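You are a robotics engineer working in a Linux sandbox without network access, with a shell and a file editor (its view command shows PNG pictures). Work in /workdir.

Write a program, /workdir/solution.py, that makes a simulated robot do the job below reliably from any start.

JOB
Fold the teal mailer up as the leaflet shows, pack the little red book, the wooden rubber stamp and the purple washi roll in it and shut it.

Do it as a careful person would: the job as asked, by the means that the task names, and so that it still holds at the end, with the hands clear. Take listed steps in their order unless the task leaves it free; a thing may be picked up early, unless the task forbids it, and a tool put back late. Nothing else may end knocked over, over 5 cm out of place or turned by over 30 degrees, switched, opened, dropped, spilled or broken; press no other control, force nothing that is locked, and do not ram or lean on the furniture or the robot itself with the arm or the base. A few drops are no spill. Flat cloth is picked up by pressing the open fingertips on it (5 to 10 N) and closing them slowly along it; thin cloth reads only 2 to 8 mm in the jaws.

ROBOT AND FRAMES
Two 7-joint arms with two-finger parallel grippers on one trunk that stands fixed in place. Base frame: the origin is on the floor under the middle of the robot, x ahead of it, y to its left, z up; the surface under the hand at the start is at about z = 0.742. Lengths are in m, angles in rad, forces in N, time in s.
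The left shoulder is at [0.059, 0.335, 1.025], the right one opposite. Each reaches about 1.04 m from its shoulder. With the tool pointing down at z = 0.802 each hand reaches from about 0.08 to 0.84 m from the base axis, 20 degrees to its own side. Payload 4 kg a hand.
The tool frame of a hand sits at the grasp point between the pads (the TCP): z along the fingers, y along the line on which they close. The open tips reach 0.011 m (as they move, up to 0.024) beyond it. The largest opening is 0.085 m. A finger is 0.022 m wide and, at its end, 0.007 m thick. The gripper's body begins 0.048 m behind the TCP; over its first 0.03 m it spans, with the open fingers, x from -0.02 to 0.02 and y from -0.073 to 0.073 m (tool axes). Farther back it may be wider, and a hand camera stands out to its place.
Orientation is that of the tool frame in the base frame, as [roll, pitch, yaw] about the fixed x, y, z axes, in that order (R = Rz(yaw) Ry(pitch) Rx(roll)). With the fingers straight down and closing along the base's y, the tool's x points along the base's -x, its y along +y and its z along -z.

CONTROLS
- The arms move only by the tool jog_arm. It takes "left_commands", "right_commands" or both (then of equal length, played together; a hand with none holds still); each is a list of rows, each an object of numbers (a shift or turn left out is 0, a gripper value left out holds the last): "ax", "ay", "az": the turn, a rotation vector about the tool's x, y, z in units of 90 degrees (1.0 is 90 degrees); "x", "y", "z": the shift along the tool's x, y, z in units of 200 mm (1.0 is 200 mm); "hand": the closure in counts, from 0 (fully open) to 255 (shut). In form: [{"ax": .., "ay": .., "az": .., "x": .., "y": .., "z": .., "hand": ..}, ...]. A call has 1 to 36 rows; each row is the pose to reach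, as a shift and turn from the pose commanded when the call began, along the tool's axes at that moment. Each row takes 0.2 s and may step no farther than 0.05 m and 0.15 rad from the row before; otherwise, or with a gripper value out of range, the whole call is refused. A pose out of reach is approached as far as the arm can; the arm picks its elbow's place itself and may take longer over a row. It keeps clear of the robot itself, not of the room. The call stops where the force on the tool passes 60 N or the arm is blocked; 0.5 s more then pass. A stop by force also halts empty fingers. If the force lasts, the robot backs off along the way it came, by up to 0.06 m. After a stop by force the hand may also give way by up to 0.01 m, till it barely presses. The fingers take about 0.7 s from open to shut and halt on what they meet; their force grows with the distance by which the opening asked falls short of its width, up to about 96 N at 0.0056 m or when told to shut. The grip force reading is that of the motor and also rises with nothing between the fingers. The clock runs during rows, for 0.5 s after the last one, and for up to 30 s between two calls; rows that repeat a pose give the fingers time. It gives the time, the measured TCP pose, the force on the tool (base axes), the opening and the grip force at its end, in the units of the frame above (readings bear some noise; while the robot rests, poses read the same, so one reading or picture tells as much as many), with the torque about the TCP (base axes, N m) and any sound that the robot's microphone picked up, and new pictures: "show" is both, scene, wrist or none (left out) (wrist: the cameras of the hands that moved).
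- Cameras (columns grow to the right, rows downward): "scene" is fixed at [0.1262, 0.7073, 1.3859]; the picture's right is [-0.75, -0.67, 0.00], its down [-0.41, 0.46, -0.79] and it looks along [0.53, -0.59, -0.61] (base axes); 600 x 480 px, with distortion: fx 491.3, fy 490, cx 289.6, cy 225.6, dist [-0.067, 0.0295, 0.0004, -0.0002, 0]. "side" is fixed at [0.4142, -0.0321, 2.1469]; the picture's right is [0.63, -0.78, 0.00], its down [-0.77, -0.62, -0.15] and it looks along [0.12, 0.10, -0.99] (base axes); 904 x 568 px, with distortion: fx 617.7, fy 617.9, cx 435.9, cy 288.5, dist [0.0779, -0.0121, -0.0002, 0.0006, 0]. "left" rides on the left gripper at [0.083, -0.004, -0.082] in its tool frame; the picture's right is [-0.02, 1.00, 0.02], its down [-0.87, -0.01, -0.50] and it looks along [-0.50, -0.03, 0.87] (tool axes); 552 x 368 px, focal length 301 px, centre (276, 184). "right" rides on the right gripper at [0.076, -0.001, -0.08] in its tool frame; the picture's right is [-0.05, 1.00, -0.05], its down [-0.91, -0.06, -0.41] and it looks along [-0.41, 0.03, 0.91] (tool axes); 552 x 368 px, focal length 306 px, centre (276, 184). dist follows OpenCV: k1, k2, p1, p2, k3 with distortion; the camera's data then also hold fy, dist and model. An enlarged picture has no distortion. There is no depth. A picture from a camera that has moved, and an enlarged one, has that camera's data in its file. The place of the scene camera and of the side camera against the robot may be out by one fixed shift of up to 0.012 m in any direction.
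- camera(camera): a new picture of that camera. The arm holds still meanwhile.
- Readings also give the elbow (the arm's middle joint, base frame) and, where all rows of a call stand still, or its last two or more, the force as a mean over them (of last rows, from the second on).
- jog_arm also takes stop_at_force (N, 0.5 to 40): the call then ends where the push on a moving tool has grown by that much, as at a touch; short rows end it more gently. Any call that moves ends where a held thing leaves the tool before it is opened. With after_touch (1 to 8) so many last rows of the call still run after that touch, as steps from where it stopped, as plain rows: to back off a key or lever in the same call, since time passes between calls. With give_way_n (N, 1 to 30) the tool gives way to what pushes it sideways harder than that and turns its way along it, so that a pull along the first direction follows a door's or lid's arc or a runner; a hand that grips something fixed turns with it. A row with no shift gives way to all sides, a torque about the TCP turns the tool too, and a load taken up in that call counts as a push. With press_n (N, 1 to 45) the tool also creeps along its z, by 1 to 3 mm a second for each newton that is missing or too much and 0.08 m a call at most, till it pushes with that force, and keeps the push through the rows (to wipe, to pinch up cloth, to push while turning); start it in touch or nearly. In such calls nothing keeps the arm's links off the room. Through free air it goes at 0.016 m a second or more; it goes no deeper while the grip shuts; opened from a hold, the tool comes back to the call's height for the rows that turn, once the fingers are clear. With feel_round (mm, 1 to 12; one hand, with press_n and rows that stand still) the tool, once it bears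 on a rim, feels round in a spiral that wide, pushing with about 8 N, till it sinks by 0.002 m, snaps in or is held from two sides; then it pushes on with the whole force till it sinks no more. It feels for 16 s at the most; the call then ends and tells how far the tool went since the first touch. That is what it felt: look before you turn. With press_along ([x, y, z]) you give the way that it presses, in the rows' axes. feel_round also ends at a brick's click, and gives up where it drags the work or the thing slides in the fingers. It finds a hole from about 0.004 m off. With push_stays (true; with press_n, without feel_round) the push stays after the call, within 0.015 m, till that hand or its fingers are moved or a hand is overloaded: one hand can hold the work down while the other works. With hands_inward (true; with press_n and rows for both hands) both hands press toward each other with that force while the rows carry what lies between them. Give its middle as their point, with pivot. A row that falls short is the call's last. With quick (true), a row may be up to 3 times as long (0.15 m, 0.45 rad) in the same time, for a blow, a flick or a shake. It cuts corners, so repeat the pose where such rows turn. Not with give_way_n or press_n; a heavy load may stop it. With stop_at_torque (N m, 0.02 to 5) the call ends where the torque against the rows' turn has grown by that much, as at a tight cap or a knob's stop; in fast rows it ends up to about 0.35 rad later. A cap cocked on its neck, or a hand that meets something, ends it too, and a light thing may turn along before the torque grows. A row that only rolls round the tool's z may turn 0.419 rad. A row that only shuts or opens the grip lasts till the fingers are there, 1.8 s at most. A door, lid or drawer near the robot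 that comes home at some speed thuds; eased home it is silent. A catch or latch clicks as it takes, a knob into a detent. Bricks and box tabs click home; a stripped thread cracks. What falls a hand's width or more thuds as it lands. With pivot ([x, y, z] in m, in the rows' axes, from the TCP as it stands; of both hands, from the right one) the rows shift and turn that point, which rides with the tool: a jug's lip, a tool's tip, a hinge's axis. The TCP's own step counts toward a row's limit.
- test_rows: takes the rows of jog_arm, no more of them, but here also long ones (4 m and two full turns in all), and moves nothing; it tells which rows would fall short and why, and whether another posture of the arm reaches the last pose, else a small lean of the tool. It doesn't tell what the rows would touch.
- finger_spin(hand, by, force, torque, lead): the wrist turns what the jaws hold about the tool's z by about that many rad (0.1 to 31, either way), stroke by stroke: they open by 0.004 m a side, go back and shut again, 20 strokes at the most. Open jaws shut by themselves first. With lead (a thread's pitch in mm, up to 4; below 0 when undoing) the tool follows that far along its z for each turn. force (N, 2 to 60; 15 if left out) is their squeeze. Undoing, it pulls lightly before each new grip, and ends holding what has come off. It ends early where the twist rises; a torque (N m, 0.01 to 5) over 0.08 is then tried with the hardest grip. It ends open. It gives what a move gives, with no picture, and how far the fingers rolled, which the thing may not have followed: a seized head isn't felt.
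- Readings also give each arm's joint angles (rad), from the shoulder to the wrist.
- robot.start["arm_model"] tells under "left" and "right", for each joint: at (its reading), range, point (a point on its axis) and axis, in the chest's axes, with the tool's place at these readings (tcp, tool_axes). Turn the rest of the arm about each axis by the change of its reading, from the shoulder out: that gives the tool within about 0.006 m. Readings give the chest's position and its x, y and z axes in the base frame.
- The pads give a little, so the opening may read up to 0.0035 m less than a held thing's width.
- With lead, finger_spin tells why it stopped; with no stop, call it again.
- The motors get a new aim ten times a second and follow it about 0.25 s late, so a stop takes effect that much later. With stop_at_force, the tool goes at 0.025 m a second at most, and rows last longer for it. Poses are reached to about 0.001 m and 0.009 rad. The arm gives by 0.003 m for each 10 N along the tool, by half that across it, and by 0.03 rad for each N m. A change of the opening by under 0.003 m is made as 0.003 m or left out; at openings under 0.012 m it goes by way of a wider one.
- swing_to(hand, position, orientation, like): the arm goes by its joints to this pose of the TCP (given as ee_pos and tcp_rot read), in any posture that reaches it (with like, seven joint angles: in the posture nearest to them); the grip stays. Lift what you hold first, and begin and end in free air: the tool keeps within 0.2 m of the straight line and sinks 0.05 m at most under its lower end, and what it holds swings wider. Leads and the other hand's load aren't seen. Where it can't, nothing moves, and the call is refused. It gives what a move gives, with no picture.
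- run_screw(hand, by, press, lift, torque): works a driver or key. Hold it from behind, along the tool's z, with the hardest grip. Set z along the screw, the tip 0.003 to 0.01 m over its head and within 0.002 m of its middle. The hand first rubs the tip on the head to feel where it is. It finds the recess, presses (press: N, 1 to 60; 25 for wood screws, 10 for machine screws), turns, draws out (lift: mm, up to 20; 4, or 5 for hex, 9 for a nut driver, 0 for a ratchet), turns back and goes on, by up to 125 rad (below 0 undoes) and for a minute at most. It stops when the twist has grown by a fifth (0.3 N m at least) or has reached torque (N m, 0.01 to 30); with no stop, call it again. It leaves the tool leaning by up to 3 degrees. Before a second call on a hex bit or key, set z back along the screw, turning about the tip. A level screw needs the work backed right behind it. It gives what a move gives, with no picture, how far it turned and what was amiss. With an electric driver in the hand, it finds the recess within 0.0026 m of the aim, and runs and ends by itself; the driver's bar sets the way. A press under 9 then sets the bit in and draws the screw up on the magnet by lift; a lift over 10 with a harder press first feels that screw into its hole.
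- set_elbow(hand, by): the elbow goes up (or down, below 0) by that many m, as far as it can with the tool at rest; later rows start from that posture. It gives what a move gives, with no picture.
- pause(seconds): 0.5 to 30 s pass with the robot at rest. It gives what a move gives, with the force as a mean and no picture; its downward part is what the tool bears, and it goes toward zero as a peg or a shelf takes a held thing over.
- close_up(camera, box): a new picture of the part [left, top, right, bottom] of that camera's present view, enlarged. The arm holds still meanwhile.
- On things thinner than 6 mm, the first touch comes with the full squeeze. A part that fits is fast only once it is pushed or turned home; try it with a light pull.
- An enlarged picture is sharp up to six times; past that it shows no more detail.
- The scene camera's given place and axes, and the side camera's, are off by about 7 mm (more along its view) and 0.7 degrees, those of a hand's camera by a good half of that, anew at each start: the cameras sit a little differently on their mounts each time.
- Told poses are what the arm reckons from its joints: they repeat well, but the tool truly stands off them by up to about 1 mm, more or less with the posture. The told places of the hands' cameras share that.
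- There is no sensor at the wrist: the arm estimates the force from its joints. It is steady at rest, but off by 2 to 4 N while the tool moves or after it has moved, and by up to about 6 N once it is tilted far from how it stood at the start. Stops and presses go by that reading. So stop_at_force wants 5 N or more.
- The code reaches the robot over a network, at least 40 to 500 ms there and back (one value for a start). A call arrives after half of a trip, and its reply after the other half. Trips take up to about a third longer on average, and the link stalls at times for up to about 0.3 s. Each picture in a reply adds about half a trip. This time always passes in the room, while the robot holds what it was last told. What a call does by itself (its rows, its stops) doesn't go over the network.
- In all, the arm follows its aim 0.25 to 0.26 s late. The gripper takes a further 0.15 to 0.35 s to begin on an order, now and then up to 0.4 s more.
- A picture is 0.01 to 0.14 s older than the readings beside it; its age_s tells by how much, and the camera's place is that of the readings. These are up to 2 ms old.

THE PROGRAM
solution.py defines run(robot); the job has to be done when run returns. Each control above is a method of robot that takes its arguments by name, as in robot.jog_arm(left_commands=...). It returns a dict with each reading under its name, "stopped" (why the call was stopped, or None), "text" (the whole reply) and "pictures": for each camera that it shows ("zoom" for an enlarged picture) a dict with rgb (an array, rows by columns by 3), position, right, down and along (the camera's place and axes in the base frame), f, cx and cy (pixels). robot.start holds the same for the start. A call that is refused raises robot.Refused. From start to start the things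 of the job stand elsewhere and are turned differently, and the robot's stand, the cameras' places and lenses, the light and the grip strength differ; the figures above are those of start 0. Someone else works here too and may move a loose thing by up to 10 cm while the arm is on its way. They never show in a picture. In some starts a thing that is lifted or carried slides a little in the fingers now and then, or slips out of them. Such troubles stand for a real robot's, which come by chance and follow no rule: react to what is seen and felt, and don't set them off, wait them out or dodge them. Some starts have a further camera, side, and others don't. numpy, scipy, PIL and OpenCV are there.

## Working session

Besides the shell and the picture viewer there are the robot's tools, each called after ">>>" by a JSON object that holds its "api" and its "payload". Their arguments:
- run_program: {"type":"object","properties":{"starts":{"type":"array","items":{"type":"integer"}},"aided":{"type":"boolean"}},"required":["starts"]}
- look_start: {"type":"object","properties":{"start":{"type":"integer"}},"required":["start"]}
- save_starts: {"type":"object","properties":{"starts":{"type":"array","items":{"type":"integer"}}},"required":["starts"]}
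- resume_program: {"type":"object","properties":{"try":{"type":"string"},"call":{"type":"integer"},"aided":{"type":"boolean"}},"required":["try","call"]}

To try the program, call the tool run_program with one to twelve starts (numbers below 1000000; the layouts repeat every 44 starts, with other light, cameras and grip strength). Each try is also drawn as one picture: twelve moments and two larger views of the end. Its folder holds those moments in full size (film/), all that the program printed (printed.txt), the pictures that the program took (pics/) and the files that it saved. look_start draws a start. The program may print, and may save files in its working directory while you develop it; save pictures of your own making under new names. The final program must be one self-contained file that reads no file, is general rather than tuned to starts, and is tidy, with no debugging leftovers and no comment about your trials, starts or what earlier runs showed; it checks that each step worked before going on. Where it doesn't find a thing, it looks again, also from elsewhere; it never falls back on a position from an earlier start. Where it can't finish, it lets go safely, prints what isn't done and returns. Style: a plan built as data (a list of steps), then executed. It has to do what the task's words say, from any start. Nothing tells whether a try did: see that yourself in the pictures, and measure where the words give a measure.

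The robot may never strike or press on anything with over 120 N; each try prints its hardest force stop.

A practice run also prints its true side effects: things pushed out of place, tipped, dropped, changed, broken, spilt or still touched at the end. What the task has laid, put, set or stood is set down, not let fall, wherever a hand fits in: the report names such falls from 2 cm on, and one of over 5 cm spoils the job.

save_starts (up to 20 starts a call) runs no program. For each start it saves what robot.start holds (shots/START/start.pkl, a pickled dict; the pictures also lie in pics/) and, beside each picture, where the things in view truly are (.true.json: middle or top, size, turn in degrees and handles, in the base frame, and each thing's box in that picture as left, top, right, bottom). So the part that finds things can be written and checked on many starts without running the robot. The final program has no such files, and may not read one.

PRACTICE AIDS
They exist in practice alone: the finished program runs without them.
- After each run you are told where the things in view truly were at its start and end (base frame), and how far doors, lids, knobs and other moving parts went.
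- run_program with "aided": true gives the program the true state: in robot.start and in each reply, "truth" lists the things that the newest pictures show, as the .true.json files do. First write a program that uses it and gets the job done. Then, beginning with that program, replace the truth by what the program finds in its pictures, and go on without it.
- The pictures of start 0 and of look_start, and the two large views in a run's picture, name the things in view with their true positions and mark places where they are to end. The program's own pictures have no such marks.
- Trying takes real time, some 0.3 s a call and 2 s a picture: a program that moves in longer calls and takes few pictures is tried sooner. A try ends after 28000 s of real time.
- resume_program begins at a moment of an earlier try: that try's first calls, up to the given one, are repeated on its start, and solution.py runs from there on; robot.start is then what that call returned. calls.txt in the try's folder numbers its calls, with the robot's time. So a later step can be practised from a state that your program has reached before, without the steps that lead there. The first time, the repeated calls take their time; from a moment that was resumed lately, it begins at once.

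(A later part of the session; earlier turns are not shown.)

>>> {"api": "run_program", "payload": {"starts": [16,17,10], "aided": true}}

```text
start 16: the program ran to its end; ended at 574 s after 299 calls; force stops 0; side effects: mailer front is still touched; picture: runs/028_start16/film.png
truly, at the start (base frame, m): teal mailer middle [0.496, 0.224, 0.745], turned -95.0 degrees; little red book middle [0.649, -0.167, 0.757], turned -172.0 degrees; teal mailer inside top [0.5, 0.224, 0.746], turned -95.0 degrees; wooden rubber stamp middle [0.567, -0.193, 0.758], turned 50.0 degrees; purple washi roll middle [0.487, -0.179, 0.758], turned -75.0 degrees; order board middle [0.565, -0.174, 0.75], turned -80.0 degrees; teal mailer front wall middle [0.402, 0.233, 0.745], turned to 0.0 degrees (shut 90.0, open 0.0); teal mailer back wall middle [0.592, 0.216, 0.745], turned to -0.0 degrees (shut 90.0, open 0.0); teal mailer left outer wall middle [0.509, 0.359, 0.745], turned to -0.0 degrees (shut 90.0, open 0.0); teal mailer left front ear middle [0.414, 0.354, 0.745], turned to -0.0 degrees (shut 90.0, open 0.0); teal mailer right outer wall middle [0.484, 0.09, 0.745], turned to -0.0 degrees (shut 90.0, open 0.0); teal mailer left back ear middle [0.601, 0.337, 0.745], turned to 0.0 degrees (shut 90.0, open 0.0); teal mailer right front ear middle [0.392, 0.112, 0.745], turned to -0.0 degrees (shut 90.0, open 0.0); teal mailer right back ear middle [0.579, 0.095, 0.745], turned to 0.0 degrees (shut 90.0, open 0.0); teal mailer left wall top middle [0.512, 0.399, 0.745], turned to 0.0 degrees (shut 90.0, open 0.0); folded red t-shirt middle [0.673, -0.367, 0.773]
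truly, at the end (base frame, m): teal mailer middle [0.489, 0.21, 0.745], turned -91.0 degrees; little red book middle [0.492, 0.259, 0.755], turned 0.0 degrees; teal mailer inside top [0.493, 0.21, 0.747], turned -91.0 degrees; wooden rubber stamp middle [0.467, 0.189, 0.755], turned 179.0 degrees; purple washi roll middle [0.517, 0.19, 0.755], turned -7.0 degrees; teal mailer front wall middle [0.43, 0.211, 0.781], turned to 89.1 degrees (shut 90.0, open 0.0); teal mailer right front ear middle [0.454, 0.116, 0.781], turned to 91.3 degrees (shut 90.0, open 0.0); teal mailer left back ear middle [0.586, 0.329, 0.745], turned to 0.5 degrees (shut 90.0, open 0.0); teal mailer left inner wall middle [0.494, 0.424, 0.749], turned to 0.2 degrees (shut 90.0, open 0.0); teal mailer left wall top middle [0.493, 0.385, 0.745], turned to 5.0 degrees (shut 90.0, open 0.0); teal mailer left lid wing middle [0.68, 0.32, 0.757], turned to 0.8 degrees (shut 90.0, open 0.0); teal mailer left front ear middle [0.458, 0.303, 0.781], turned to 94.5 degrees (shut 90.0, open 0.0); teal mailer left outer wall middle [0.492, 0.345, 0.745], turned to 0.1 degrees (shut 90.0, open 0.0); teal mailer right outer wall middle [0.486, 0.075, 0.745], turned to 0.0 degrees (shut 90.0, open 0.0); teal mailer back wall middle [0.585, 0.208, 0.745], turned to -0.0 degrees (shut 90.0, open 0.0); teal mailer right wall top middle [0.486, 0.035, 0.746], turned to 7.5 degrees (shut 90.0, open 0.0)
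truly, parts that move: teal mailer front wall turns from 90 (shut) to 0 (open) degrees: 0 at the start, 0 to 161.1 on the way, 89.1 at the end; teal mailer back wall turns from 90 (shut) to 0 (open) degrees: -0 at the start, -1.1 to -0 on the way, -0 at the end; teal mailer left outer wall turns from 90 (shut) to 0 (open) degrees: -0 at the start, -0.3 to 0.5 on the way, 0.1 at the end; teal mailer left front ear turns from 90 (shut) to 0 (open) degrees: -0 at the start, -77.5 to 172 on the way, 94.5 at the end; teal mailer right outer wall turns from 90 (shut) to 0 (open) degrees: -0 at the start, -1 to 0.4 on the way, 0 at the end; teal mailer left back ear turns from 90 (shut) to 0 (open) degrees: 0 at the start, 0 to 0.5 on the way, 0.5 at the end; teal mailer right front ear turns from 90 (shut) to 0 (open) degrees: -0 at the start, -77.5 to 172 on the way, 91.3 at the end; teal mailer right back ear turns from 90 (shut) to 0 (open) degrees: 0 at the start, 0 to 0.4 on the way, 0.4 at the end
EXC

start 17: the program ran to its end; ended at 109 s after 50 calls; force stops 1, the hardest at 96 N; side effects: none; picture: runs/028_start17/film.png
truly, at the start (base frame, m): teal mailer middle [0.342, 0.246, 0.737], turned -99.0 degrees; little red book middle [0.489, -0.152, 0.749], turned -51.0 degrees; teal mailer inside top [0.346, 0.246, 0.738], turned -99.0 degrees; wooden rubber stamp middle [0.403, -0.179, 0.75], turned 101.0 degrees; purple washi roll middle [0.338, -0.152, 0.75], turned 165.0 degrees; teal mailer back wall middle [0.437, 0.232, 0.737], turned to -0.0 degrees (shut 90.0, open 0.0); teal mailer lid middle [0.529, 0.218, 0.737], turned to -0.0 degrees (shut 90.0, open 0.0); teal mailer left back ear middle [0.453, 0.353, 0.737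], turned to 0.0 degrees (shut 90.0, open 0.0); teal mailer left lid wing middle [0.546, 0.331, 0.737], turned to 0.0 degrees (shut 90.0, open 0.0); order board middle [0.407, -0.154, 0.742], turned -88.0 degrees; teal mailer left outer wall middle [0.362, 0.38, 0.737], turned to -0.0 degrees (shut 90.0, open 0.0); teal mailer tuck flap middle [0.618, 0.205, 0.737], turned to -0.0 degrees (shut 90.0, open 0.0); teal mailer right back ear middle [0.417, 0.112, 0.737], turned to 0.0 degrees (shut 90.0, open 0.0); teal mailer right lid wing middle [0.512, 0.105, 0.737], turned to 0.0 degrees (shut 90.0, open 0.0); teal mailer left wall top middle [0.368, 0.419, 0.737], turned to 0.0 degrees (shut 90.0, open 0.0); teal mailer right inner wall middle [0.31, 0.035, 0.737], turned to 0.0 degrees (shut 90.0, open 0.0)
truly, at the end (base frame, m): teal mailer middle [0.427, 0.251, 0.737], turned -70.0 degrees; little red book middle [0.489, -0.152, 0.749], turned -51.0 degrees; teal mailer inside top [0.431, 0.253, 0.738], turned -70.0 degrees; wooden rubber stamp middle [0.403, -0.179, 0.75], turned 101.0 degrees; purple washi roll middle [0.338, -0.152, 0.75], turned 165.0 degrees; teal mailer right wall top middle [0.488, 0.087, 0.737], turned to 0.1 degrees (shut 90.0, open 0.0); teal mailer right inner wall middle [0.502, 0.051, 0.737], turned to 0.1 degrees (shut 90.0, open 0.0); teal mailer right outer wall middle [0.474, 0.125, 0.737], turned to 0.0 degrees (shut 90.0, open 0.0); teal mailer right front ear middle [0.381, 0.105, 0.737], turned to 0.0 degrees (shut 90.0, open 0.0); teal mailer right back ear middle [0.558, 0.17, 0.737], turned to 0.0 degrees (shut 90.0, open 0.0); teal mailer tuck flap middle [0.688, 0.348, 0.758], turned to -0.1 degrees (shut 90.0,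 open 0.0); teal mailer left lid wing middle [0.564, 0.424, 0.745], turned to 1.0 degrees (shut 90.0, open 0.0); teal mailer right lid wing middle [0.644, 0.21, 0.745], turned to -0.0 degrees (shut 90.0, open 0.0); teal mailer lid middle [0.604, 0.317, 0.745], turned to 8.2 degrees (shut 90.0, open 0.0); teal mailer front wall middle [0.338, 0.218, 0.737], turned to 0.1 degrees (shut 90.0, open 0.0); teal mailer back wall middle [0.517, 0.285, 0.737], turned to -0.0 degrees (shut 90.0, open 0.0)
truly, parts that move: teal mailer back wall turns from 90 (shut) to 0 (open) degrees: -0 at the start, -0 to -0 on the way, -0 at the end; teal mailer lid turns from 90 (shut) to 0 (open) degrees: -0 at the start, -0 to 8.2 on the way, 8.2 at the end; teal mailer left back ear turns from 90 (shut) to 0 (open) degrees: 0 at the start, 0 to 0.1 on the way, 0.1 at the end; teal mailer left lid wing turns from 90 (shut) to 0 (open) degrees: 0 at the start, 0 to 1 on the way, 1 at the end; teal mailer left outer wall turns from 90 (shut) to 0 (open) degrees: -0 at the start, -0 to -0 on the way, 0 at the end; teal mailer tuck flap turns from 90 (shut) to 0 (open) degrees: -0 at the start, -0.1 to -0 on the way, -0.1 at the end; teal mailer right back ear turns from 90 (shut) to 0 (open) degrees: 0 at the start, 0 to 0.1 on the way, 0 at the end; teal mailer right lid wing turns from 90 (shut) to 0 (open) degrees: 0 at the start, 0 to 0 on the way, -0 at the end
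EXC

start 10: the program ran to its end; ended at 116 s after 54 calls; force stops 1, the hardest at 60 N; side effects: none; picture: runs/028_start10/film.png
truly, at the start (base frame, m): teal mailer middle [0.549, 0.338, 0.745], turned -120.0 degrees; little red book middle [0.617, -0.069, 0.757], turned 22.0 degrees; teal mailer inside top [0.553, 0.336, 0.747], turned -120.0 degrees; wooden rubber stamp middle [0.54, -0.074, 0.758], turned -66.0 degrees; purple washi roll middle [0.43, -0.046, 0.758], turned -7.0 degrees; order board middle [0.533, -0.063, 0.751], turned -89.0 degrees; folded red t-shirt middle [0.732, -0.263, 0.774]; teal mailer right front ear middle [0.407, 0.279, 0.745], turned to -0.0 degrees (shut 90.0, open 0.0); teal mailer front wall middle [0.467, 0.385, 0.745], turned to 0.0 degrees (shut 90.0, open 0.0); folded red t-shirt middle [0.736, -0.255, 0.754]; teal mailer right outer wall middle [0.482, 0.221, 0.745], turned to -0.0 degrees (shut 90.0, open 0.0); teal mailer right wall top middle [0.462, 0.186, 0.745], turned to 0.0 degrees (shut 90.0, open 0.0); teal mailer right inner wall middle [0.443, 0.152, 0.745], turned to 0.0 degrees (shut 90.0, open 0.0); teal mailer left front ear middle [0.528, 0.49, 0.745], turned to -0.0 degrees (shut 90.0, open 0.0); teal mailer right back ear middle [0.571, 0.186, 0.745], turned to 0.0 degrees (shut 90.0, open 0.0); teal mailer back wall middle [0.632, 0.29, 0.745], turned to -0.0 degrees (shut 90.0, open 0.0)
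truly, at the end (base frame, m): teal mailer middle [0.46, 0.293, 0.745], turned -67.0 degrees; little red book middle [0.617, -0.069, 0.757], turned 22.0 degrees; teal mailer inside top [0.464, 0.295, 0.747], turned -67.0 degrees; wooden rubber stamp middle [0.54, -0.074, 0.758], turned -66.0 degrees; purple washi roll middle [0.43, -0.046, 0.758], turned -7.0 degrees; teal mailer right wall top middle [0.528, 0.132, 0.745], turned to 0.0 degrees (shut 90.0, open 0.0); teal mailer right inner wall middle [0.543, 0.096, 0.745], turned to 0.0 degrees (shut 90.0, open 0.0); teal mailer right outer wall middle [0.512, 0.169, 0.745], turned to 0.0 degrees (shut 90.0, open 0.0); teal mailer right front ear middle [0.437, 0.159, 0.782], turned to -42.4 degrees (shut 90.0, open 0.0); teal mailer right back ear middle [0.594, 0.218, 0.745], turned to 0.1 degrees (shut 90.0, open 0.0); teal mailer tuck flap middle [0.716, 0.4, 0.77], turned to -0.1 degrees (shut 90.0, open 0.0); teal mailer left lid wing middle [0.59, 0.471, 0.755], turned to 1.0 degrees (shut 90.0, open 0.0); teal mailer front wall middle [0.409, 0.272, 0.781], turned to 95.5 degrees (shut 90.0, open 0.0); order board middle [0.533, -0.063, 0.751], turned -89.0 degrees; teal mailer right lid wing middle [0.678, 0.261, 0.755], turned to -0.0 degrees (shut 90.0, open 0.0); teal mailer back wall middle [0.549, 0.33, 0.745], turned to -0.0 degrees (shut 90.0, open 0.0)
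truly, parts that move: teal mailer right front ear turns from 90 (shut) to 0 (open) degrees: -0 at the start, -75.3 to -0 on the way, -42.4 at the end; teal mailer front wall turns from 90 (shut) to 0 (open) degrees: 0 at the start, 0 to 160.4 on the way, 95.5 at the end; teal mailer right outer wall turns from 90 (shut) to 0 (open) degrees: -0 at the start, -0 to 0.1 on the way, 0 at the end; teal mailer right wall top turns from 90 (shut) to 0 (open) degrees: 0 at the start, 0 to 0 on the way, 0 at the end; teal mailer right inner wall turns from 90 (shut) to 0 (open) degrees: 0 at the start, 0 to 0 on the way, 0 at the end; teal mailer left front ear turns from 90 (shut) to 0 (open) degrees: -0 at the start, -75.3 to -0 on the way, -42.4 at the end; teal mailer right back ear turns from 90 (shut) to 0 (open) degrees: 0 at the start, 0 to 0.1 on the way, 0.1 at the end; teal mailer back wall turns from 90 (shut) to 0 (open) degrees: -0 at the start, -0 to -0 on the way, -0 at the end
EXC
```

```bash
cd /workdir; for s in 16 17; do dev/l $s | sed -n '/== 2 /,/== 4/p' | grep -vE "crease_down|travel|let_go" | cut -c1-150; done;  dev/l 16 | sed -n '/== 11 /,/== 12/p;/== 14 /,/== 15/p' | cut -c1-150; echo OLD; dev/l 16 26 | sed -n '/== 2 /,/== 4/p' | grep -E "lift_by|LOOK"| cut -c1-150
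```

```text
== 2 raise the front wall
7 19s hold_down L(37.4 13.0 7.7) e(-0.7 1.2 10.8) F(-5 4 24) w0.0
8 20s hold_down L(37.4 13.0 7.7) e(-0.7 1.2 14.6) F(-7 5 30) w0.0
11   LOOK moved(0.0 -0.1 -0.0) 
12 23s take_edge lF(-7 5 32) R(-113.6 -37.2 3.3) e(-0.9 0.8 1.3) F(-2 -0 3) w44.8
13 25s take_edge lF(-7 5 32) R(-109.0 -37.9 3.2) e(-3.2 0.1 1.2) F(-6 -1 4) w45.2 g2
14 26s take_edge lF(-5 5 32) R(-107.8 -37.9 3.0) e(-5.1 0.1 1.0) F(-9 -2 5) w45.2 g4
15 34s raise_front lF(2 3 29) R(12.1 -37.8 41.3) e(-0.6 0.6 6.7) F(-4 -0 10) w45.2 g3
24   LOOK moved(8.5 0.2 1.9) front=161 lfe=-78 rfe=-78
25 55s raise_front lF(2 3 29) R(-67.6 -38.0 54.1) e(-0.5 0.2 0.3) F(1 -0 0) w44.8
28   LOOK moved(0.0 0.0 0.0) front=96 lfe=-44 rfe=-44
== 3 raise the back wall
32 71s hold_down R(-14.5 6.2 4.7) e(0.4 1.0 7.9) F(-3 -3 11) w0.0
33 72s hold_down R(-13.6 7.0 4.4) e(1.3 1.8 16.0) F(-5 -5 22) w0.0
36   LOOK moved(-2.8 1.1 0.0) 
37 76s take_edge L(216.1 97.2 3.0) e(-0.2 0.5 0.9) F(2 1 2) w45.6 rF(-5 -5 22)
38 77s take_edge L(212.4 96.4 3.2) e(0.4 1.2 1.1) F(4 1 1) w45.6 rF(-5 -4 22)
39 78s take_edge L(212.3 96.3 3.1) e(2.7 2.0 1.0) F(7 1 -0) w46.0 g3 rF(-5 -5 22)
40 86s raise_back L(15.7 103.8 161.9) e(-0.4 0.0 0.3) F(0 -1 -0) w45.6 rF(-6 -5 22)
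41 89s raise_back L(15.7 103.8 161.9) e(-0.4 0.0 0.3) F(0 -1 -1) w45.6 rF(-6 -5 22)
44   LOOK moved(-0.6 0.2 0.1) lid=10
45 93s raise_back L(159.2 100.4 163.4) e(-0.1 -0.1 0.5) F(-1 0 0) w45.6 rF(-5 -4 21)
48   LOOK moved(0.4 -0.1 0.0) 
== 4 raise the back wall
== 2 raise the front wall
8 29s hold_down L(38.2 12.1 7.7) e(0.1 0.2 10.8) F(-3 0 30) w0.0
11   LOOK moved(0.1 0.1 0.0) 
12 32s take_edge lF(-2 0 30) R(-114.3 -38.2 2.9) e(-1.6 -0.2 0.9) F(-4 -1 3) w45.2
13 33s take_edge lF(-2 0 30) R(-109.6 -37.4 2.8) e(-3.7 0.6 0.8) F(-6 -2 3) w45.2 g3
14 34s take_edge lF(-2 0 29) R(-108.7 -37.5 2.5) e(-8.1 0.6 0.5) F(-13 -2 6) w45.5 g6
15 42s raise_front lF(-0 1 29) R(12.1 -38.9 34.5) e(-0.8 -0.4 0.0) F(-1 -0 0) w44.8
24   LOOK moved(4.0 0.0 0.6) 
25 62s raise_front lF(-1 0 28) R(-67.0 -38.3 54.3) e(-0.2 -0.2 1.1) F(-1 0 0) w44.8
28   LOOK moved(0.0 0.0 0.0) 
== 3 raise the back wall
32 76s hold_down R(-15.1 5.3 3.9) e(-0.2 0.3 7.2) F(-5 -4 11) w0.0
33 77s hold_down R(-15.0 5.3 3.7) e(-0.1 0.3 15.4) F(-9 -8 22) w0.0
36   LOOK moved(0.0 0.0 0.0) 
37 80s take_edge L(216.1 96.6 3.1) e(-0.2 -0.2 1.3) F(2 0 1) w43.9 rF(-9 -8 22)
38 81s take_edge L(213.6 95.7 3.1) e(1.5 0.4 1.3) F(6 -0 0) w43.9 g3 rF(-9 -8 23)
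39 89s raise_back L(15.7 102.9 161.4) e(-0.4 -0.5 0.1) F(2 0 -0) w43.6 rF(-8 -8 22)
40 92s raise_back L(15.7 102.9 161.3) e(-0.4 -0.5 0.0) F(2 0 -0) w43.6 rF(-8 -8 22)
43   LOOK moved(0.2 -0.1 -0.0) 
44 95s raise_back L(159.7 99.5 163.6) e(-0.4 -0.8 -0.1) F(-0 -1 -1) w43.6 rF(-8 -8 22)
47   LOOK moved(0.1 0.2 -0.1) 
== 4 raise the back wall
== 11 raise the right outer wall
148 300s travel_round lF(-0 6 15) R(-1.3 -236.1 18.4) e(-1.3 -1.0 0.6) F(-0 -0 -1) w44.8
151   LOOK moved(-0.6 0.1 0.0) 
152 304s take_edge lF(-0 -2 8) R(-1.1 -231.5 3.3) e(-1.1 -1.4 1.3) F(-1 -2 2) w44.8
153 305s take_edge lF(-1 1 11) R(-1.4 -227.1 3.5) e(-1.4 -0.6 1.5) F(-1 -3 1) w44.8
154 306s take_edge R(-1.1 -225.7 3.3) e(-1.1 -2.1 1.3) F(-1 -4 2) w44.8
155 307s take_edge R(-1.3 -224.2 3.3) e(-1.3 -3.1 1.3) F(-0 -6 2) w44.8
156 315s raise_side R(-1.8 -74.5 144.5) e(-1.7 -0.6 1.1) F(1 -0 -1) w44.8
159   LOOK moved(0.6 -0.1 -0.0) rt=5
160 319s raise_side R(-1.3 -181.0 145.5) e(-1.3 -1.2 1.1) F(0 -0 0) w44.8
163   LOOK moved(0.0 0.0 0.0) 
== 12 roll the right inner wall in
== 14 raise the left outer wall
194 382s travel_round L(-2.1 235.4 18.0) e(-2.0 0.1 0.1) F(-1 1 0) w45.6
197   LOOK moved(-0.0 -0.2 -0.0) 
198 386s take_edge L(-1.5 230.6 3.0) e(-1.5 0.3 0.9) F(0 2 1) w45.6
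199 387s take_edge L(-1.5 226.8 3.2) e(-1.5 0.1 1.1) F(0 1 -0) w45.6
200 388s take_edge L(-1.9 224.1 3.0) e(-1.9 1.5 0.9) F(-0 5 0) w46.0 g2
201 389s take_edge L(-0.8 222.7 3.2) e(-0.8 2.1 1.1) F(0 6 0) w46.0 g4 rF(0 -5 6)
202 397s raise_side L(-0.6 73.1 144.3) e(-0.6 -0.8 0.8) F(-1 -0 -0) w45.6
205   LOOK moved(-0.6 0.1 0.0) lt=5
206 401s raise_side L(-0.7 180.6 145.3) e(-0.7 0.8 1.1) F(0 -0 0) w45.6
209   LOOK moved(0.0 0.2 0.0) 
== 15 roll the left inner wall in
OLD
11   LOOK moved(0.0 -0.0 -0.0) 
12 23s lift_by_edge lF(-7 5 32) R(-114.1 -29.8 3.4) e(-1.5 0.2 1.4) F(-2 -0 3) w44.8
13 25s lift_by_edge lF(-7 5 32) R(-109.1 -29.5 3.2) e(-3.4 0.5 1.2) F(-6 -1 4) w45.2
14 26s lift_by_edge lF(-4 4 31) R(-107.3 -29.5 3.0) e(-5.7 0.6 1.0) F(-10 -2 5) w45.2
15 28s lift_by_edge lF(-3 4 31) R(-105.6 -29.7 3.1) e(-5.9 0.3 1.1) F(-11 -3 5) w45.2
16 34s lift_by_edge lF(-2 4 30) R(-110.9 -29.6 62.7) e(-0.9 0.4 0.5) F(1 0 -1) w44.8
19   LOOK moved(4.4 -0.0 0.7) front=25
29   LOOK moved(1.0 -0.8 0.7) front=161 lfe=-78 rfe=-78
33   LOOK moved(0.2 -0.1 0.0) front=96 lfe=-44 rfe=-44
42   LOOK moved(-1.7 1.1 -0.0) front=96 lfe=-44 rfe=-44
43 86s lift_by_edge L(216.0 97.5 2.8) e(-0.3 0.8 1.0) F(1 0 1) w43.7 rF(-5 -6 25)
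44 87s lift_by_edge L(213.4 96.8 3.0) e(2.2 1.7 1.2) F(6 1 -1) w44.1 rF(-6 -6 25)
45 93s lift_by_edge L(223.7 105.0 80.4) e(-0.5 0.2 -0.5) F(-1 1 0) w43.7 rF(-5 -6 25)
48   LOOK moved(0.4 0.0 -0.2) front=96 back=9 lid=-2 lfe=-44 rfe=-44
53   LOOK moved(-0.2 0.7 0.4) front=96 back=87 lid=19 lfe=-44 lw=5 rfe=-44
57   LOOK moved(0.0 0.0 0.0) front=96 back=42 lid=9 lfe=-44 rfe=-44
```

```bash
cd /workdir && dev/l 16 | sed -n '/== 18 /,/== 21/p' | cut -c1-150; grep '!' runs/028*/log.txt | cut -c1-200
```

```text
== 18 pack the book
NOTE {'name': 'little red book', 'centre': [0.649, -0.163, 0.757], 'size': [0.074, 0.054, 0.016], 'yaw': -172.0, 'tilt': 0, 'foot_top_z': [0.749, 0.76
240 457s travel R(157.6 -364.6 47.3) e(-0.4 -0.9 1.2) F(-1 -0 0) w72.6
241 461s pick R(156.4 -364.6 10.5) e(-1.6 -0.8 0.2) F(1 -1 -2) w54.0 g22
242 462s pick R(157.0 -364.8 111.5) e(-1.0 -1.0 1.2) F(-0 0 -3) w54.0 g22
245   LOOK moved(-0.8 -0.3 -0.2) lbe=0 book(160 -364 116 8)
246 472s pack R(3.5 11.3 16.7) e(-0.5 -0.8 1.4) F(1 -0 -0) w54.0 g23
247 474s pack R(3.5 11.6 7.2) e(-0.5 -0.4 2.9) F(0 -0 1) w54.0 g23 J(0.8 1.2 -0.6 0.8 0.6 1.2 1.9)
   ! stopped in row 4 (right hand): the force on the tool changed by as much as was asked
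248 477s pack R(3.4 11.6 8.9) e(0.0 0.0 0.1) F(0 -0 0) w61.2
251   LOOK moved(0.0 0.1 0.0) lid=12 book(2 11 12 0)
252 482s push_book_aside L(-0.1 105.4 24.7) e(-0.2 0.4 -0.3) F(0 -1 -2) w0.0
253 486s push_book_aside R(2.6 11.0 33.2) e(-1.2 -0.6 -0.1) F(2 0 -1) w0.0
254 490s push_book_aside R(3.4 7.6 11.3) e(-0.6 -0.4 -0.6) F(0 1 -1) w0.0
255 492s push_book_aside L(-0.4 185.0 84.7) e(-0.5 0.0 -0.3) F(-1 0 -1) w0.0
256 494s pack R(-15.0 11.5 102.8) e(-0.3 -0.5 -0.6) F(1 -0 -2) w0.0
259   LOOK moved(0.0 9.0 -1.1) lfe=94 book(2 43 12 -1)
== 19 pack the stamp
NOTE {'name': 'wooden rubber stamp', 'centre': [0.567, -0.191, 0.758], 'size': [0.048, 0.042, 0.017], 'yaw': 49.0, 'tilt': 0, 'foot_top_z': [0.749, 0.
260 500s travel R(85.9 -398.7 45.3) e(0.3 -0.3 0.3) F(0 0 -1) w60.4
261 504s pick R(85.4 -398.3 8.8) e(-0.2 0.1 -0.5) F(-1 1 -0) w42.2 g24
262 506s pick R(86.0 -398.7 109.7) e(0.3 -0.3 0.4) F(-0 0 -1) w42.2 g24
265   LOOK moved(0.0 -0.1 0.0)  stamp(87 -398 115 50)
266 515s pack R(-22.4 -20.3 14.5) e(-0.4 -0.3 0.2) F(-1 -0 -2) w42.2 g24
267 517s pack R(-22.7 -20.0 5.9) e(-0.7 0.1 2.6) F(-0 -0 1) w42.2 g23 J(0.7 1.2 -0.6 0.9 0.6 1.2 1.9)
   ! stopped in row 4 (right hand): the force on the tool changed by as much as was asked
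268 519s pack R(-22.6 -20.0 7.0) e(0.1 0.0 0.0) F(-1 -0 1) w49.0
271   LOOK moved(-0.0 0.1 -0.0)  stamp(-23 -20 12 0)
272 523s pack R(-21.4 -20.4 108.3) e(0.6 -0.4 0.9) F(0 0 -2) w49.0
275   LOOK moved(0.0 0.0 0.0) 
== 20 pack the washi roll
NOTE {'name': 'purple washi roll', 'centre': [0.487, -0.175, 0.758], 'size': [0.047, 0.047, 0.017], 'yaw': -76.0, 'tilt': 0, 'foot_top_z': [0.749, 0.7
276 528s travel R(5.6 -384.6 47.0) e(0.3 -0.7 -0.3) F(1 1 1) w65.7
277 532s pick R(6.0 -384.8 11.3) e(0.7 -0.8 0.0) F(0 0 -3) w46.4 g10
278 534s pick R(5.9 -384.8 111.1) e(0.6 -0.8 -0.2) F(0 0 -3) w46.4 g10
281   LOOK moved(0.0 -0.0 0.0)  roll(5 -384 116 -75)
282 541s pack R(28.3 -18.5 17.1) e(0.3 -0.5 0.8) F(1 1 -1) w46.4 g10
283 543s pack R(28.5 -18.4 7.7) e(0.6 -0.4 2.4) F(-1 -1 3) w46.4 g11
284 545s pack R(28.2 -18.6 7.1) e(0.5 -0.6 0.4) F(0 0 -0) w54.0
287   LOOK moved(-0.0 0.0 -0.0)  book(2 48 12 1) roll(27 -18 12 -6)
288 549s pack R(-14.8 -18.8 110.4) e(0.5 -0.9 0.8) F(1 1 -2) w53.6
291   LOOK moved(0.0 0.0 0.0) 
== 21 take hold of the front wall
runs/028_start10/log.txt:   ! stops so far: 1, the hardest at 60 N
runs/028_start10/log.txt:   ! stopped in row 5 (left hand): the force on the tool passed its limit at 60 N (the readings are from after the stop)
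runs/028_start16/log.txt:   ! stopped in row 3 (right hand): the held thing left the tool
runs/028_start16/log.txt:   ! stopped in row 4 (right hand): the force on the tool changed by as much as was asked
runs/028_start16/log.txt:   ! stopped in row 4 (right hand): the force on the tool changed by as much as was asked
runs/028_start16/log.txt:   ! left hand out of reach, approached as far as the arm can: row 10 (row 10: joint 6 at its end (1 is at the shoulder); short by 0.015 m and 0.157 rad)
runs/028_start17/log.txt:   ! stops so far: 1, the hardest at 96 N
runs/028_start17/log.txt:   ! stopped in row 6 (left hand): the force on the tool passed its limit at 96 N (the readings are from after the stop)
```

```bash
cd /workdir && ls && wc -l src/*.py dev/* 2>/dev/null; cat src/a_core.py
```

```text
__pycache__
dev
pics
runs
shots
solution.py
src
start0
  297 src/a_core.py
  351 src/d_fold.py
   52 src/e_pack.py
   84 src/f_shut.py
   52 src/z_plan.py
    2 dev/b
   11 dev/b2
    4 dev/d4
  123 dev/dry.py
   19 dev/e1.py
   31 dev/e2.py
   18 dev/e3.py
    7 dev/ed.py
   31 dev/find.py
   95 dev/harness.py
    5 dev/l
    3 dev/last
  127 dev/lib.py
   12 dev/mont.py
    7 dev/peek.py
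   22 dev/rect.py
 1353 total
"""Fold a roll-end mailer, pack three things in it and shut it.

Lengths are in mm and angles in degrees, except where the robot is spoken to. The work is laid out in
the mailer's frame: origin on the table under the middle of its floor, x to the lid, y to the left, z up.
"""
import re
from collections import namedtuple

import cv2
import numpy as np
from scipy.optimize import least_squares
from scipy.spatial.transform import Rotation

X, Y, Z = np.eye(3)
SIDE = {"left": 1, "right": -1}
OTHER = {"left": "right", "right": "left"}


class Failed(Exception):
    """A step did not do what it should."""


def sin(angle):
    return np.sin(np.radians(angle))


def cos(angle):
    return np.cos(np.radians(angle))


def bearing(vector):
    return np.degrees(np.arctan2(vector[1], vector[0]))


def wrap(angle, period=360):
    return (angle + period / 2) % period - period / 2


def turn(axis, angle=1.0):
    """The rotation about an axis by its length times the angle."""
    return Rotation.from_rotvec(np.radians(np.asarray(axis, float) * angle)).as_matrix()


def spread(first, last, step):
    """Even steps from first to last, both included."""
    return np.linspace(first, last, int(np.ceil(abs(last - first) / step)) + 1)


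# ---------------------------------------------------------------- the mailer

CARD = 3.0
Panel = namedtuple("Panel", "parent hinge out outline")


def cut_blank():
    """The panels as they lie flat: parent, a point of the crease, the way out from it, the outline."""
    def panel(parent, hinge, out, outline, flip=(1, 1)):
        return Panel(parent, np.append(np.multiply(hinge, flip), CARD / 2),
                     np.append(np.multiply(out, flip), 0.0), np.multiply(outline, flip).astype(float))

    def mirrored(half, flip):
        return half + [tuple(np.multiply(corner, flip)) for corner in reversed(half)]

    ear = [(63, 95), (131, 95), (128, 126), (114.5, 149.5), (66.5, 149.5), (63, 146)]
    inner = [(56.3, 177.9), (53.2, 249.5), (43, 249.5), (41, 252.5), (23, 252.5), (21, 249.5)]
    wing = [(135, 87), (137, 100), (143, 113), (152, 125), (165, 138), (182, 151), (218, 151), (240, 87)]
    front = [(-59, 95), (-132, 95), (-132, 12), (-123.5, 8.5), (-120, 2)]
    flap = [(246.7, 83), (293, 83), (303, 80), (310, 73), (313, 63)]
    panels = {
        "floor": panel(None, (0, 0), (1, 0), mirrored([(-59, 98.2), (59, 98.2)], (1, -1))),
        "front": panel("floor", (-59, 0), (-1, 0), mirrored(front, (1, -1))),
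        "back": panel("floor", (59, 0), (1, 0), mirrored([(59, 95), (132, 95)], (1, -1))),
        "lid": panel("back", (132, 0), (1, 0), mirrored([(132, 87), (246.7, 87)], (1, -1))),
        "flap": panel("lid", (246.7, 0), (1, 0), mirrored(flap, (1, -1))),
    }
    for side, s in SIDE.items():
        panels[side + " front ear"] = panel("front", (59, 95), (0, 1), ear, (-1, s))
        panels[side + " back ear"] = panel("back", (59, 95), (0, 1), ear, (1, s))
        panels[side + " outer"] = panel("floor", (0, 98.2), (0, 1), mirrored([(60.5, 98.2), (60.5, 171.3)], (-1, 1)), (1, s))
        panels[side + " top"] = panel(side + " outer", (0, 171.3), (0, 1), mirrored([(56.3, 171.3), (56.3, 177.9)], (-1, 1)), (1, s))
        panels[side + " inner"] = panel(side + " top", (0, 177.9), (0, 1), mirrored(inner, (-1, 1)), (1, s))
        panels[side + " wing"] = panel("lid", (132, 87), (0, 1), wing, (1, s))
    return panels


PANELS = cut_blank()


class Mailer:
    """What is known of the mailer: where it is and how far each crease is bent."""

    def __init__(self, origin=(0, 0, 0), yaw=0.0):
        self.origin = np.array(origin, float)
        self.yaw = yaw
        self.bend = dict.fromkeys(PANELS, 0.0)

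    @property
    def axes(self):
        return turn(Z, self.yaw)

    def to_base(self, points):
        return np.asarray(points, float) @ self.axes.T + self.origin

    def from_base(self, points):
        return (np.asarray(points, float) - self.origin) @ self.axes

    def placements(self):
        """For each panel, the rotation and shift that take it from lying flat to where it is now."""
        placed = {}
        for name, panel in PANELS.items():
            rotation, shift = placed.get(panel.parent, (np.eye(3), np.zeros(3)))
            bent = rotation @ turn(np.cross(panel.out, Z), self.bend[name])
            placed[name] = bent, shift + (rotation - bent) @ panel.hinge
        return placed

    def bent(self, **bends):
        """The mailer as it would be with these creases bent otherwise."""
        other = Mailer(self.origin, self.yaw)
        other.bend = {**self.bend, **bends}
        return other

    def spot(self, name, point):
        """Where a point of a panel, given as on the flat blank, is now."""
        rotation, shift = self.placements()[name]
        return rotation @ point + shift

    def crease(self, name, at=None):
        """A panel's crease as it stands now, abreast of the point of the flat blank that is given."""
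        panel = PANELS[name]
        rotation, shift = self.placements()[panel.parent]
        point = panel.hinge if at is None else np.append(at, CARD / 2)
        point = point - panel.out * ((point - panel.hinge) @ panel.out)
        return Crease(rotation @ point + shift, rotation @ panel.out, rotation @ Z)


class Crease(namedtuple("Crease", "point out up")):
    """A point on a crease, the way its panel runs when unbent, and the way it bends from there."""

    def along(self, angle):
        return self.out * cos(angle) + self.up * sin(angle)

    def ahead(self, angle):
        return self.along(angle + 90)

    def back_face(self, angle, radius):
        return self.point + radius * self.along(angle) - CARD / 2 * self.ahead(angle)

    def carry(self, point, angle):
        """Where a point gets to that turns about the crease by this angle."""
        return self.point + turn(np.cross(self.out, self.up), angle) @ (point - self.point)


# ---------------------------------------------------------------- the hands

OPEN = 85.0
TIP, BACKING, HALF_FINGER = 7.0, 12.0, 11.0
Pose = namedtuple("Pose", "tcp rotation width")
SHORT = re.compile(r"short by ([\d.]+) m and ([\d.]+) rad")


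def stance(camera, lean=(0, 0)):
    """A hand pointing down with its camera at this bearing, then leaning so far toward x and y."""
    return turn([-lean[1], lean[0], 0]) @ turn(Z, camera) @ np.diag([1.0, -1.0, -1.0])


def stance_angles(hand, rotation):
    """The camera's bearing, within the wrist's range, and the lean of a hand."""
    up = -rotation[:, 2]
    lean = up[:2] / max(np.hypot(*up[:2]), 1e-9) * np.degrees(np.arccos(np.clip(up[2], -1, 1)))
    camera = bearing(turn([lean[1], -lean[0], 0]) @ rotation[:, 0])
    middle = -45 * SIDE[hand]
    return np.array([middle + wrap(camera - middle), *lean])


def tip_reach(width):
    """How far the fingertips stand beyond the TCP at this opening."""
    return 11 + 57 * (np.sqrt(1 - (max(width, 0) / 114 - 0.0976) ** 2) - 0.7617)


def tips_at(point, rotation, width=0.0):
    """The pose that puts the middle between the fingertips at the point."""
    return Pose(np.asarray(point, float) - rotation[:, 2] * tip_reach(width), rotation, width)


def tips_of(pose):
    return pose.tcp + pose.rotation[:, 2] * tip_reach(pose.width)


def finger_stands_out(rotation, back, direction):
    """How far a fingertip, whose back faces the given way, stands out in a direction from the end of its pad."""
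    x, _, z = rotation.T @ direction
    y = back @ direction
    return max(HALF_FINGER * abs(x) + TIP * max(y, 0), 7 * abs(x) + BACKING * y - 9 * z)


class Hands:
    """Moves the hands through poses that are given in the mailer's frame."""

    def __init__(self, robot, mailer):
        self.robot, self.mailer = robot, mailer
        self.reading = robot.start
        self.aim = {}
        for hand in SIDE:
            self.aim[hand] = self.read_pose(hand)

    def read_pose(self, hand):
        return Pose(np.array(self.reading[hand + "_ee_pos"]) * 1000,
                    Rotation.from_euler("xyz", self.reading[hand + "_tcp_rot"]).as_matrix(),
                    self.reading[hand + "_gripper_width"] * 1000)

    def take_aim_from_reading(self, hand):
        self.aim[hand] = self.read_pose(hand)._replace(width=self.aim[hand].width)

    def swing(self, hand, pose, like):
        goal = Pose(self.mailer.to_base(pose.tcp), self.mailer.axes @ pose.rotation, self.aim[hand].width)
        self.reading = self.robot.swing_to(hand=hand, position=(goal.tcp / 1000).tolist(), like=list(like),
                                           orientation=Rotation.from_matrix(goal.rotation).as_euler("xyz").tolist())
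        self.aim[hand] = goal

    def in_mailer_frame(self, pose):
        return Pose(self.mailer.from_base(pose.tcp), self.mailer.axes.T @ pose.rotation, pose.width)

    def asked(self, hand):
        return self.in_mailer_frame(self.aim[hand])

    def tips(self, hand):
        return tips_of(self.in_mailer_frame(self.read_pose(hand)))

    def width(self, hand):
        return self.read_pose(hand).width

    def force(self, hand):
        return np.array(self.reading[hand + "_wrist_force"]) @ self.mailer.axes

    def shifted(self, hand, by=(0, 0, 0), width=None):
        pose = self.asked(hand)
        return Pose(pose.tcp + by, pose.rotation, pose.width if width is None else width)

    def go(self, hand, *poses, **options):
        return self.go_together({hand: poses}, **options)

    def go_together(self, paths, step=40.0, rest=0, **options):
        """Follow a list of poses with each hand. Tells whether they got to the end without a touch or a loss."""
        rows, undisturbed = self.cut_into_rows(paths, step), True
        rows += rows[-1:] * rest
        while rows:
            chunk = rows[:36]
            commands = {hand + "_commands": [self.row(hand, poses[hand]) for poses in chunk] for hand in paths}
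            self.reading = self.robot.jog_arm(**commands, **options)
            self.aim.update(chunk[-1])
            stopped = self.reading["stopped"] or ""
            if not stopped and "approached as far as" not in self.reading["text"]:
                rows = rows[36:]
                continue
            for hand in paths:
                self.take_aim_from_reading(hand)
            if not stopped and all(float(m) < 0.008 and float(rad) < 0.1 for m, rad in SHORT.findall(self.reading["text"])):
                rows = rows[36:]
            elif "left the tool" in stopped:
                left = rows[int(re.search(r"row (\d+)", stopped)[1]) - 1:] if "row" in stopped else rows[len(chunk) - 1:]
                rows = self.cut_into_rows({hand: [self.in_mailer_frame(poses[hand]) for poses in left] for hand in paths}, 40)
                undisturbed = False
            elif stopped and "stop_at_force" in options:
                return False
            else:
                raise Failed("a move fell short: " + (stopped or "out of reach"))
        return undisturbed

    def cut_into_rows(self, paths, step):
        rows, now = [], {hand: self.aim[hand] for hand in paths}
        for index in range(max(map(len, paths.values()))):
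            legs, count = {}, 1
            for hand, poses in paths.items():
                pose = poses[min(index, len(poses) - 1)]
                goal = Pose(self.mailer.to_base(pose.tcp), self.mailer.axes @ pose.rotation, pose.width)
                start, end = (np.array([*p.tcp, *stance_angles(hand, p.rotation), p.width]) for p in (now[hand], goal))
                change = end - start
                count = max(count, np.linalg.norm(change[:3]) / step, np.linalg.norm(change[3:6]) / 8.0)
                legs[hand], now[hand] = (start, change), goal
            count = int(np.ceil(count - 1e-6))
            while True:
                cut = [{hand: Pose(v[:3], stance(v[3], v[4:6]), v[6]) for hand, (start, change) in legs.items()
                        for v in [start + change * k / count]} for k in range(count + 1)]
                if all(np.trace(a[hand].rotation.T @ b[hand].rotation) > 1 + 2 * np.cos(0.146)
                       for a, b in zip(cut, cut[1:]) for hand in legs):
                    break
                count += 1
            rows += cut[1:]
        return rows

    def row(self, hand, pose):
        aim = self.aim[hand]
        shift = aim.rotation.T @ (pose.tcp - aim.tcp) / 200
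        twist = Rotation.from_matrix(aim.rotation.T @ pose.rotation).as_rotvec() / (np.pi / 2)
        closure = np.clip(255 * (1 - pose.width / OPEN), 0, 255)
        return dict(zip(("x", "y", "z", "ax", "ay", "az", "hand"), map(float, (*shift, *twist, closure))))
```

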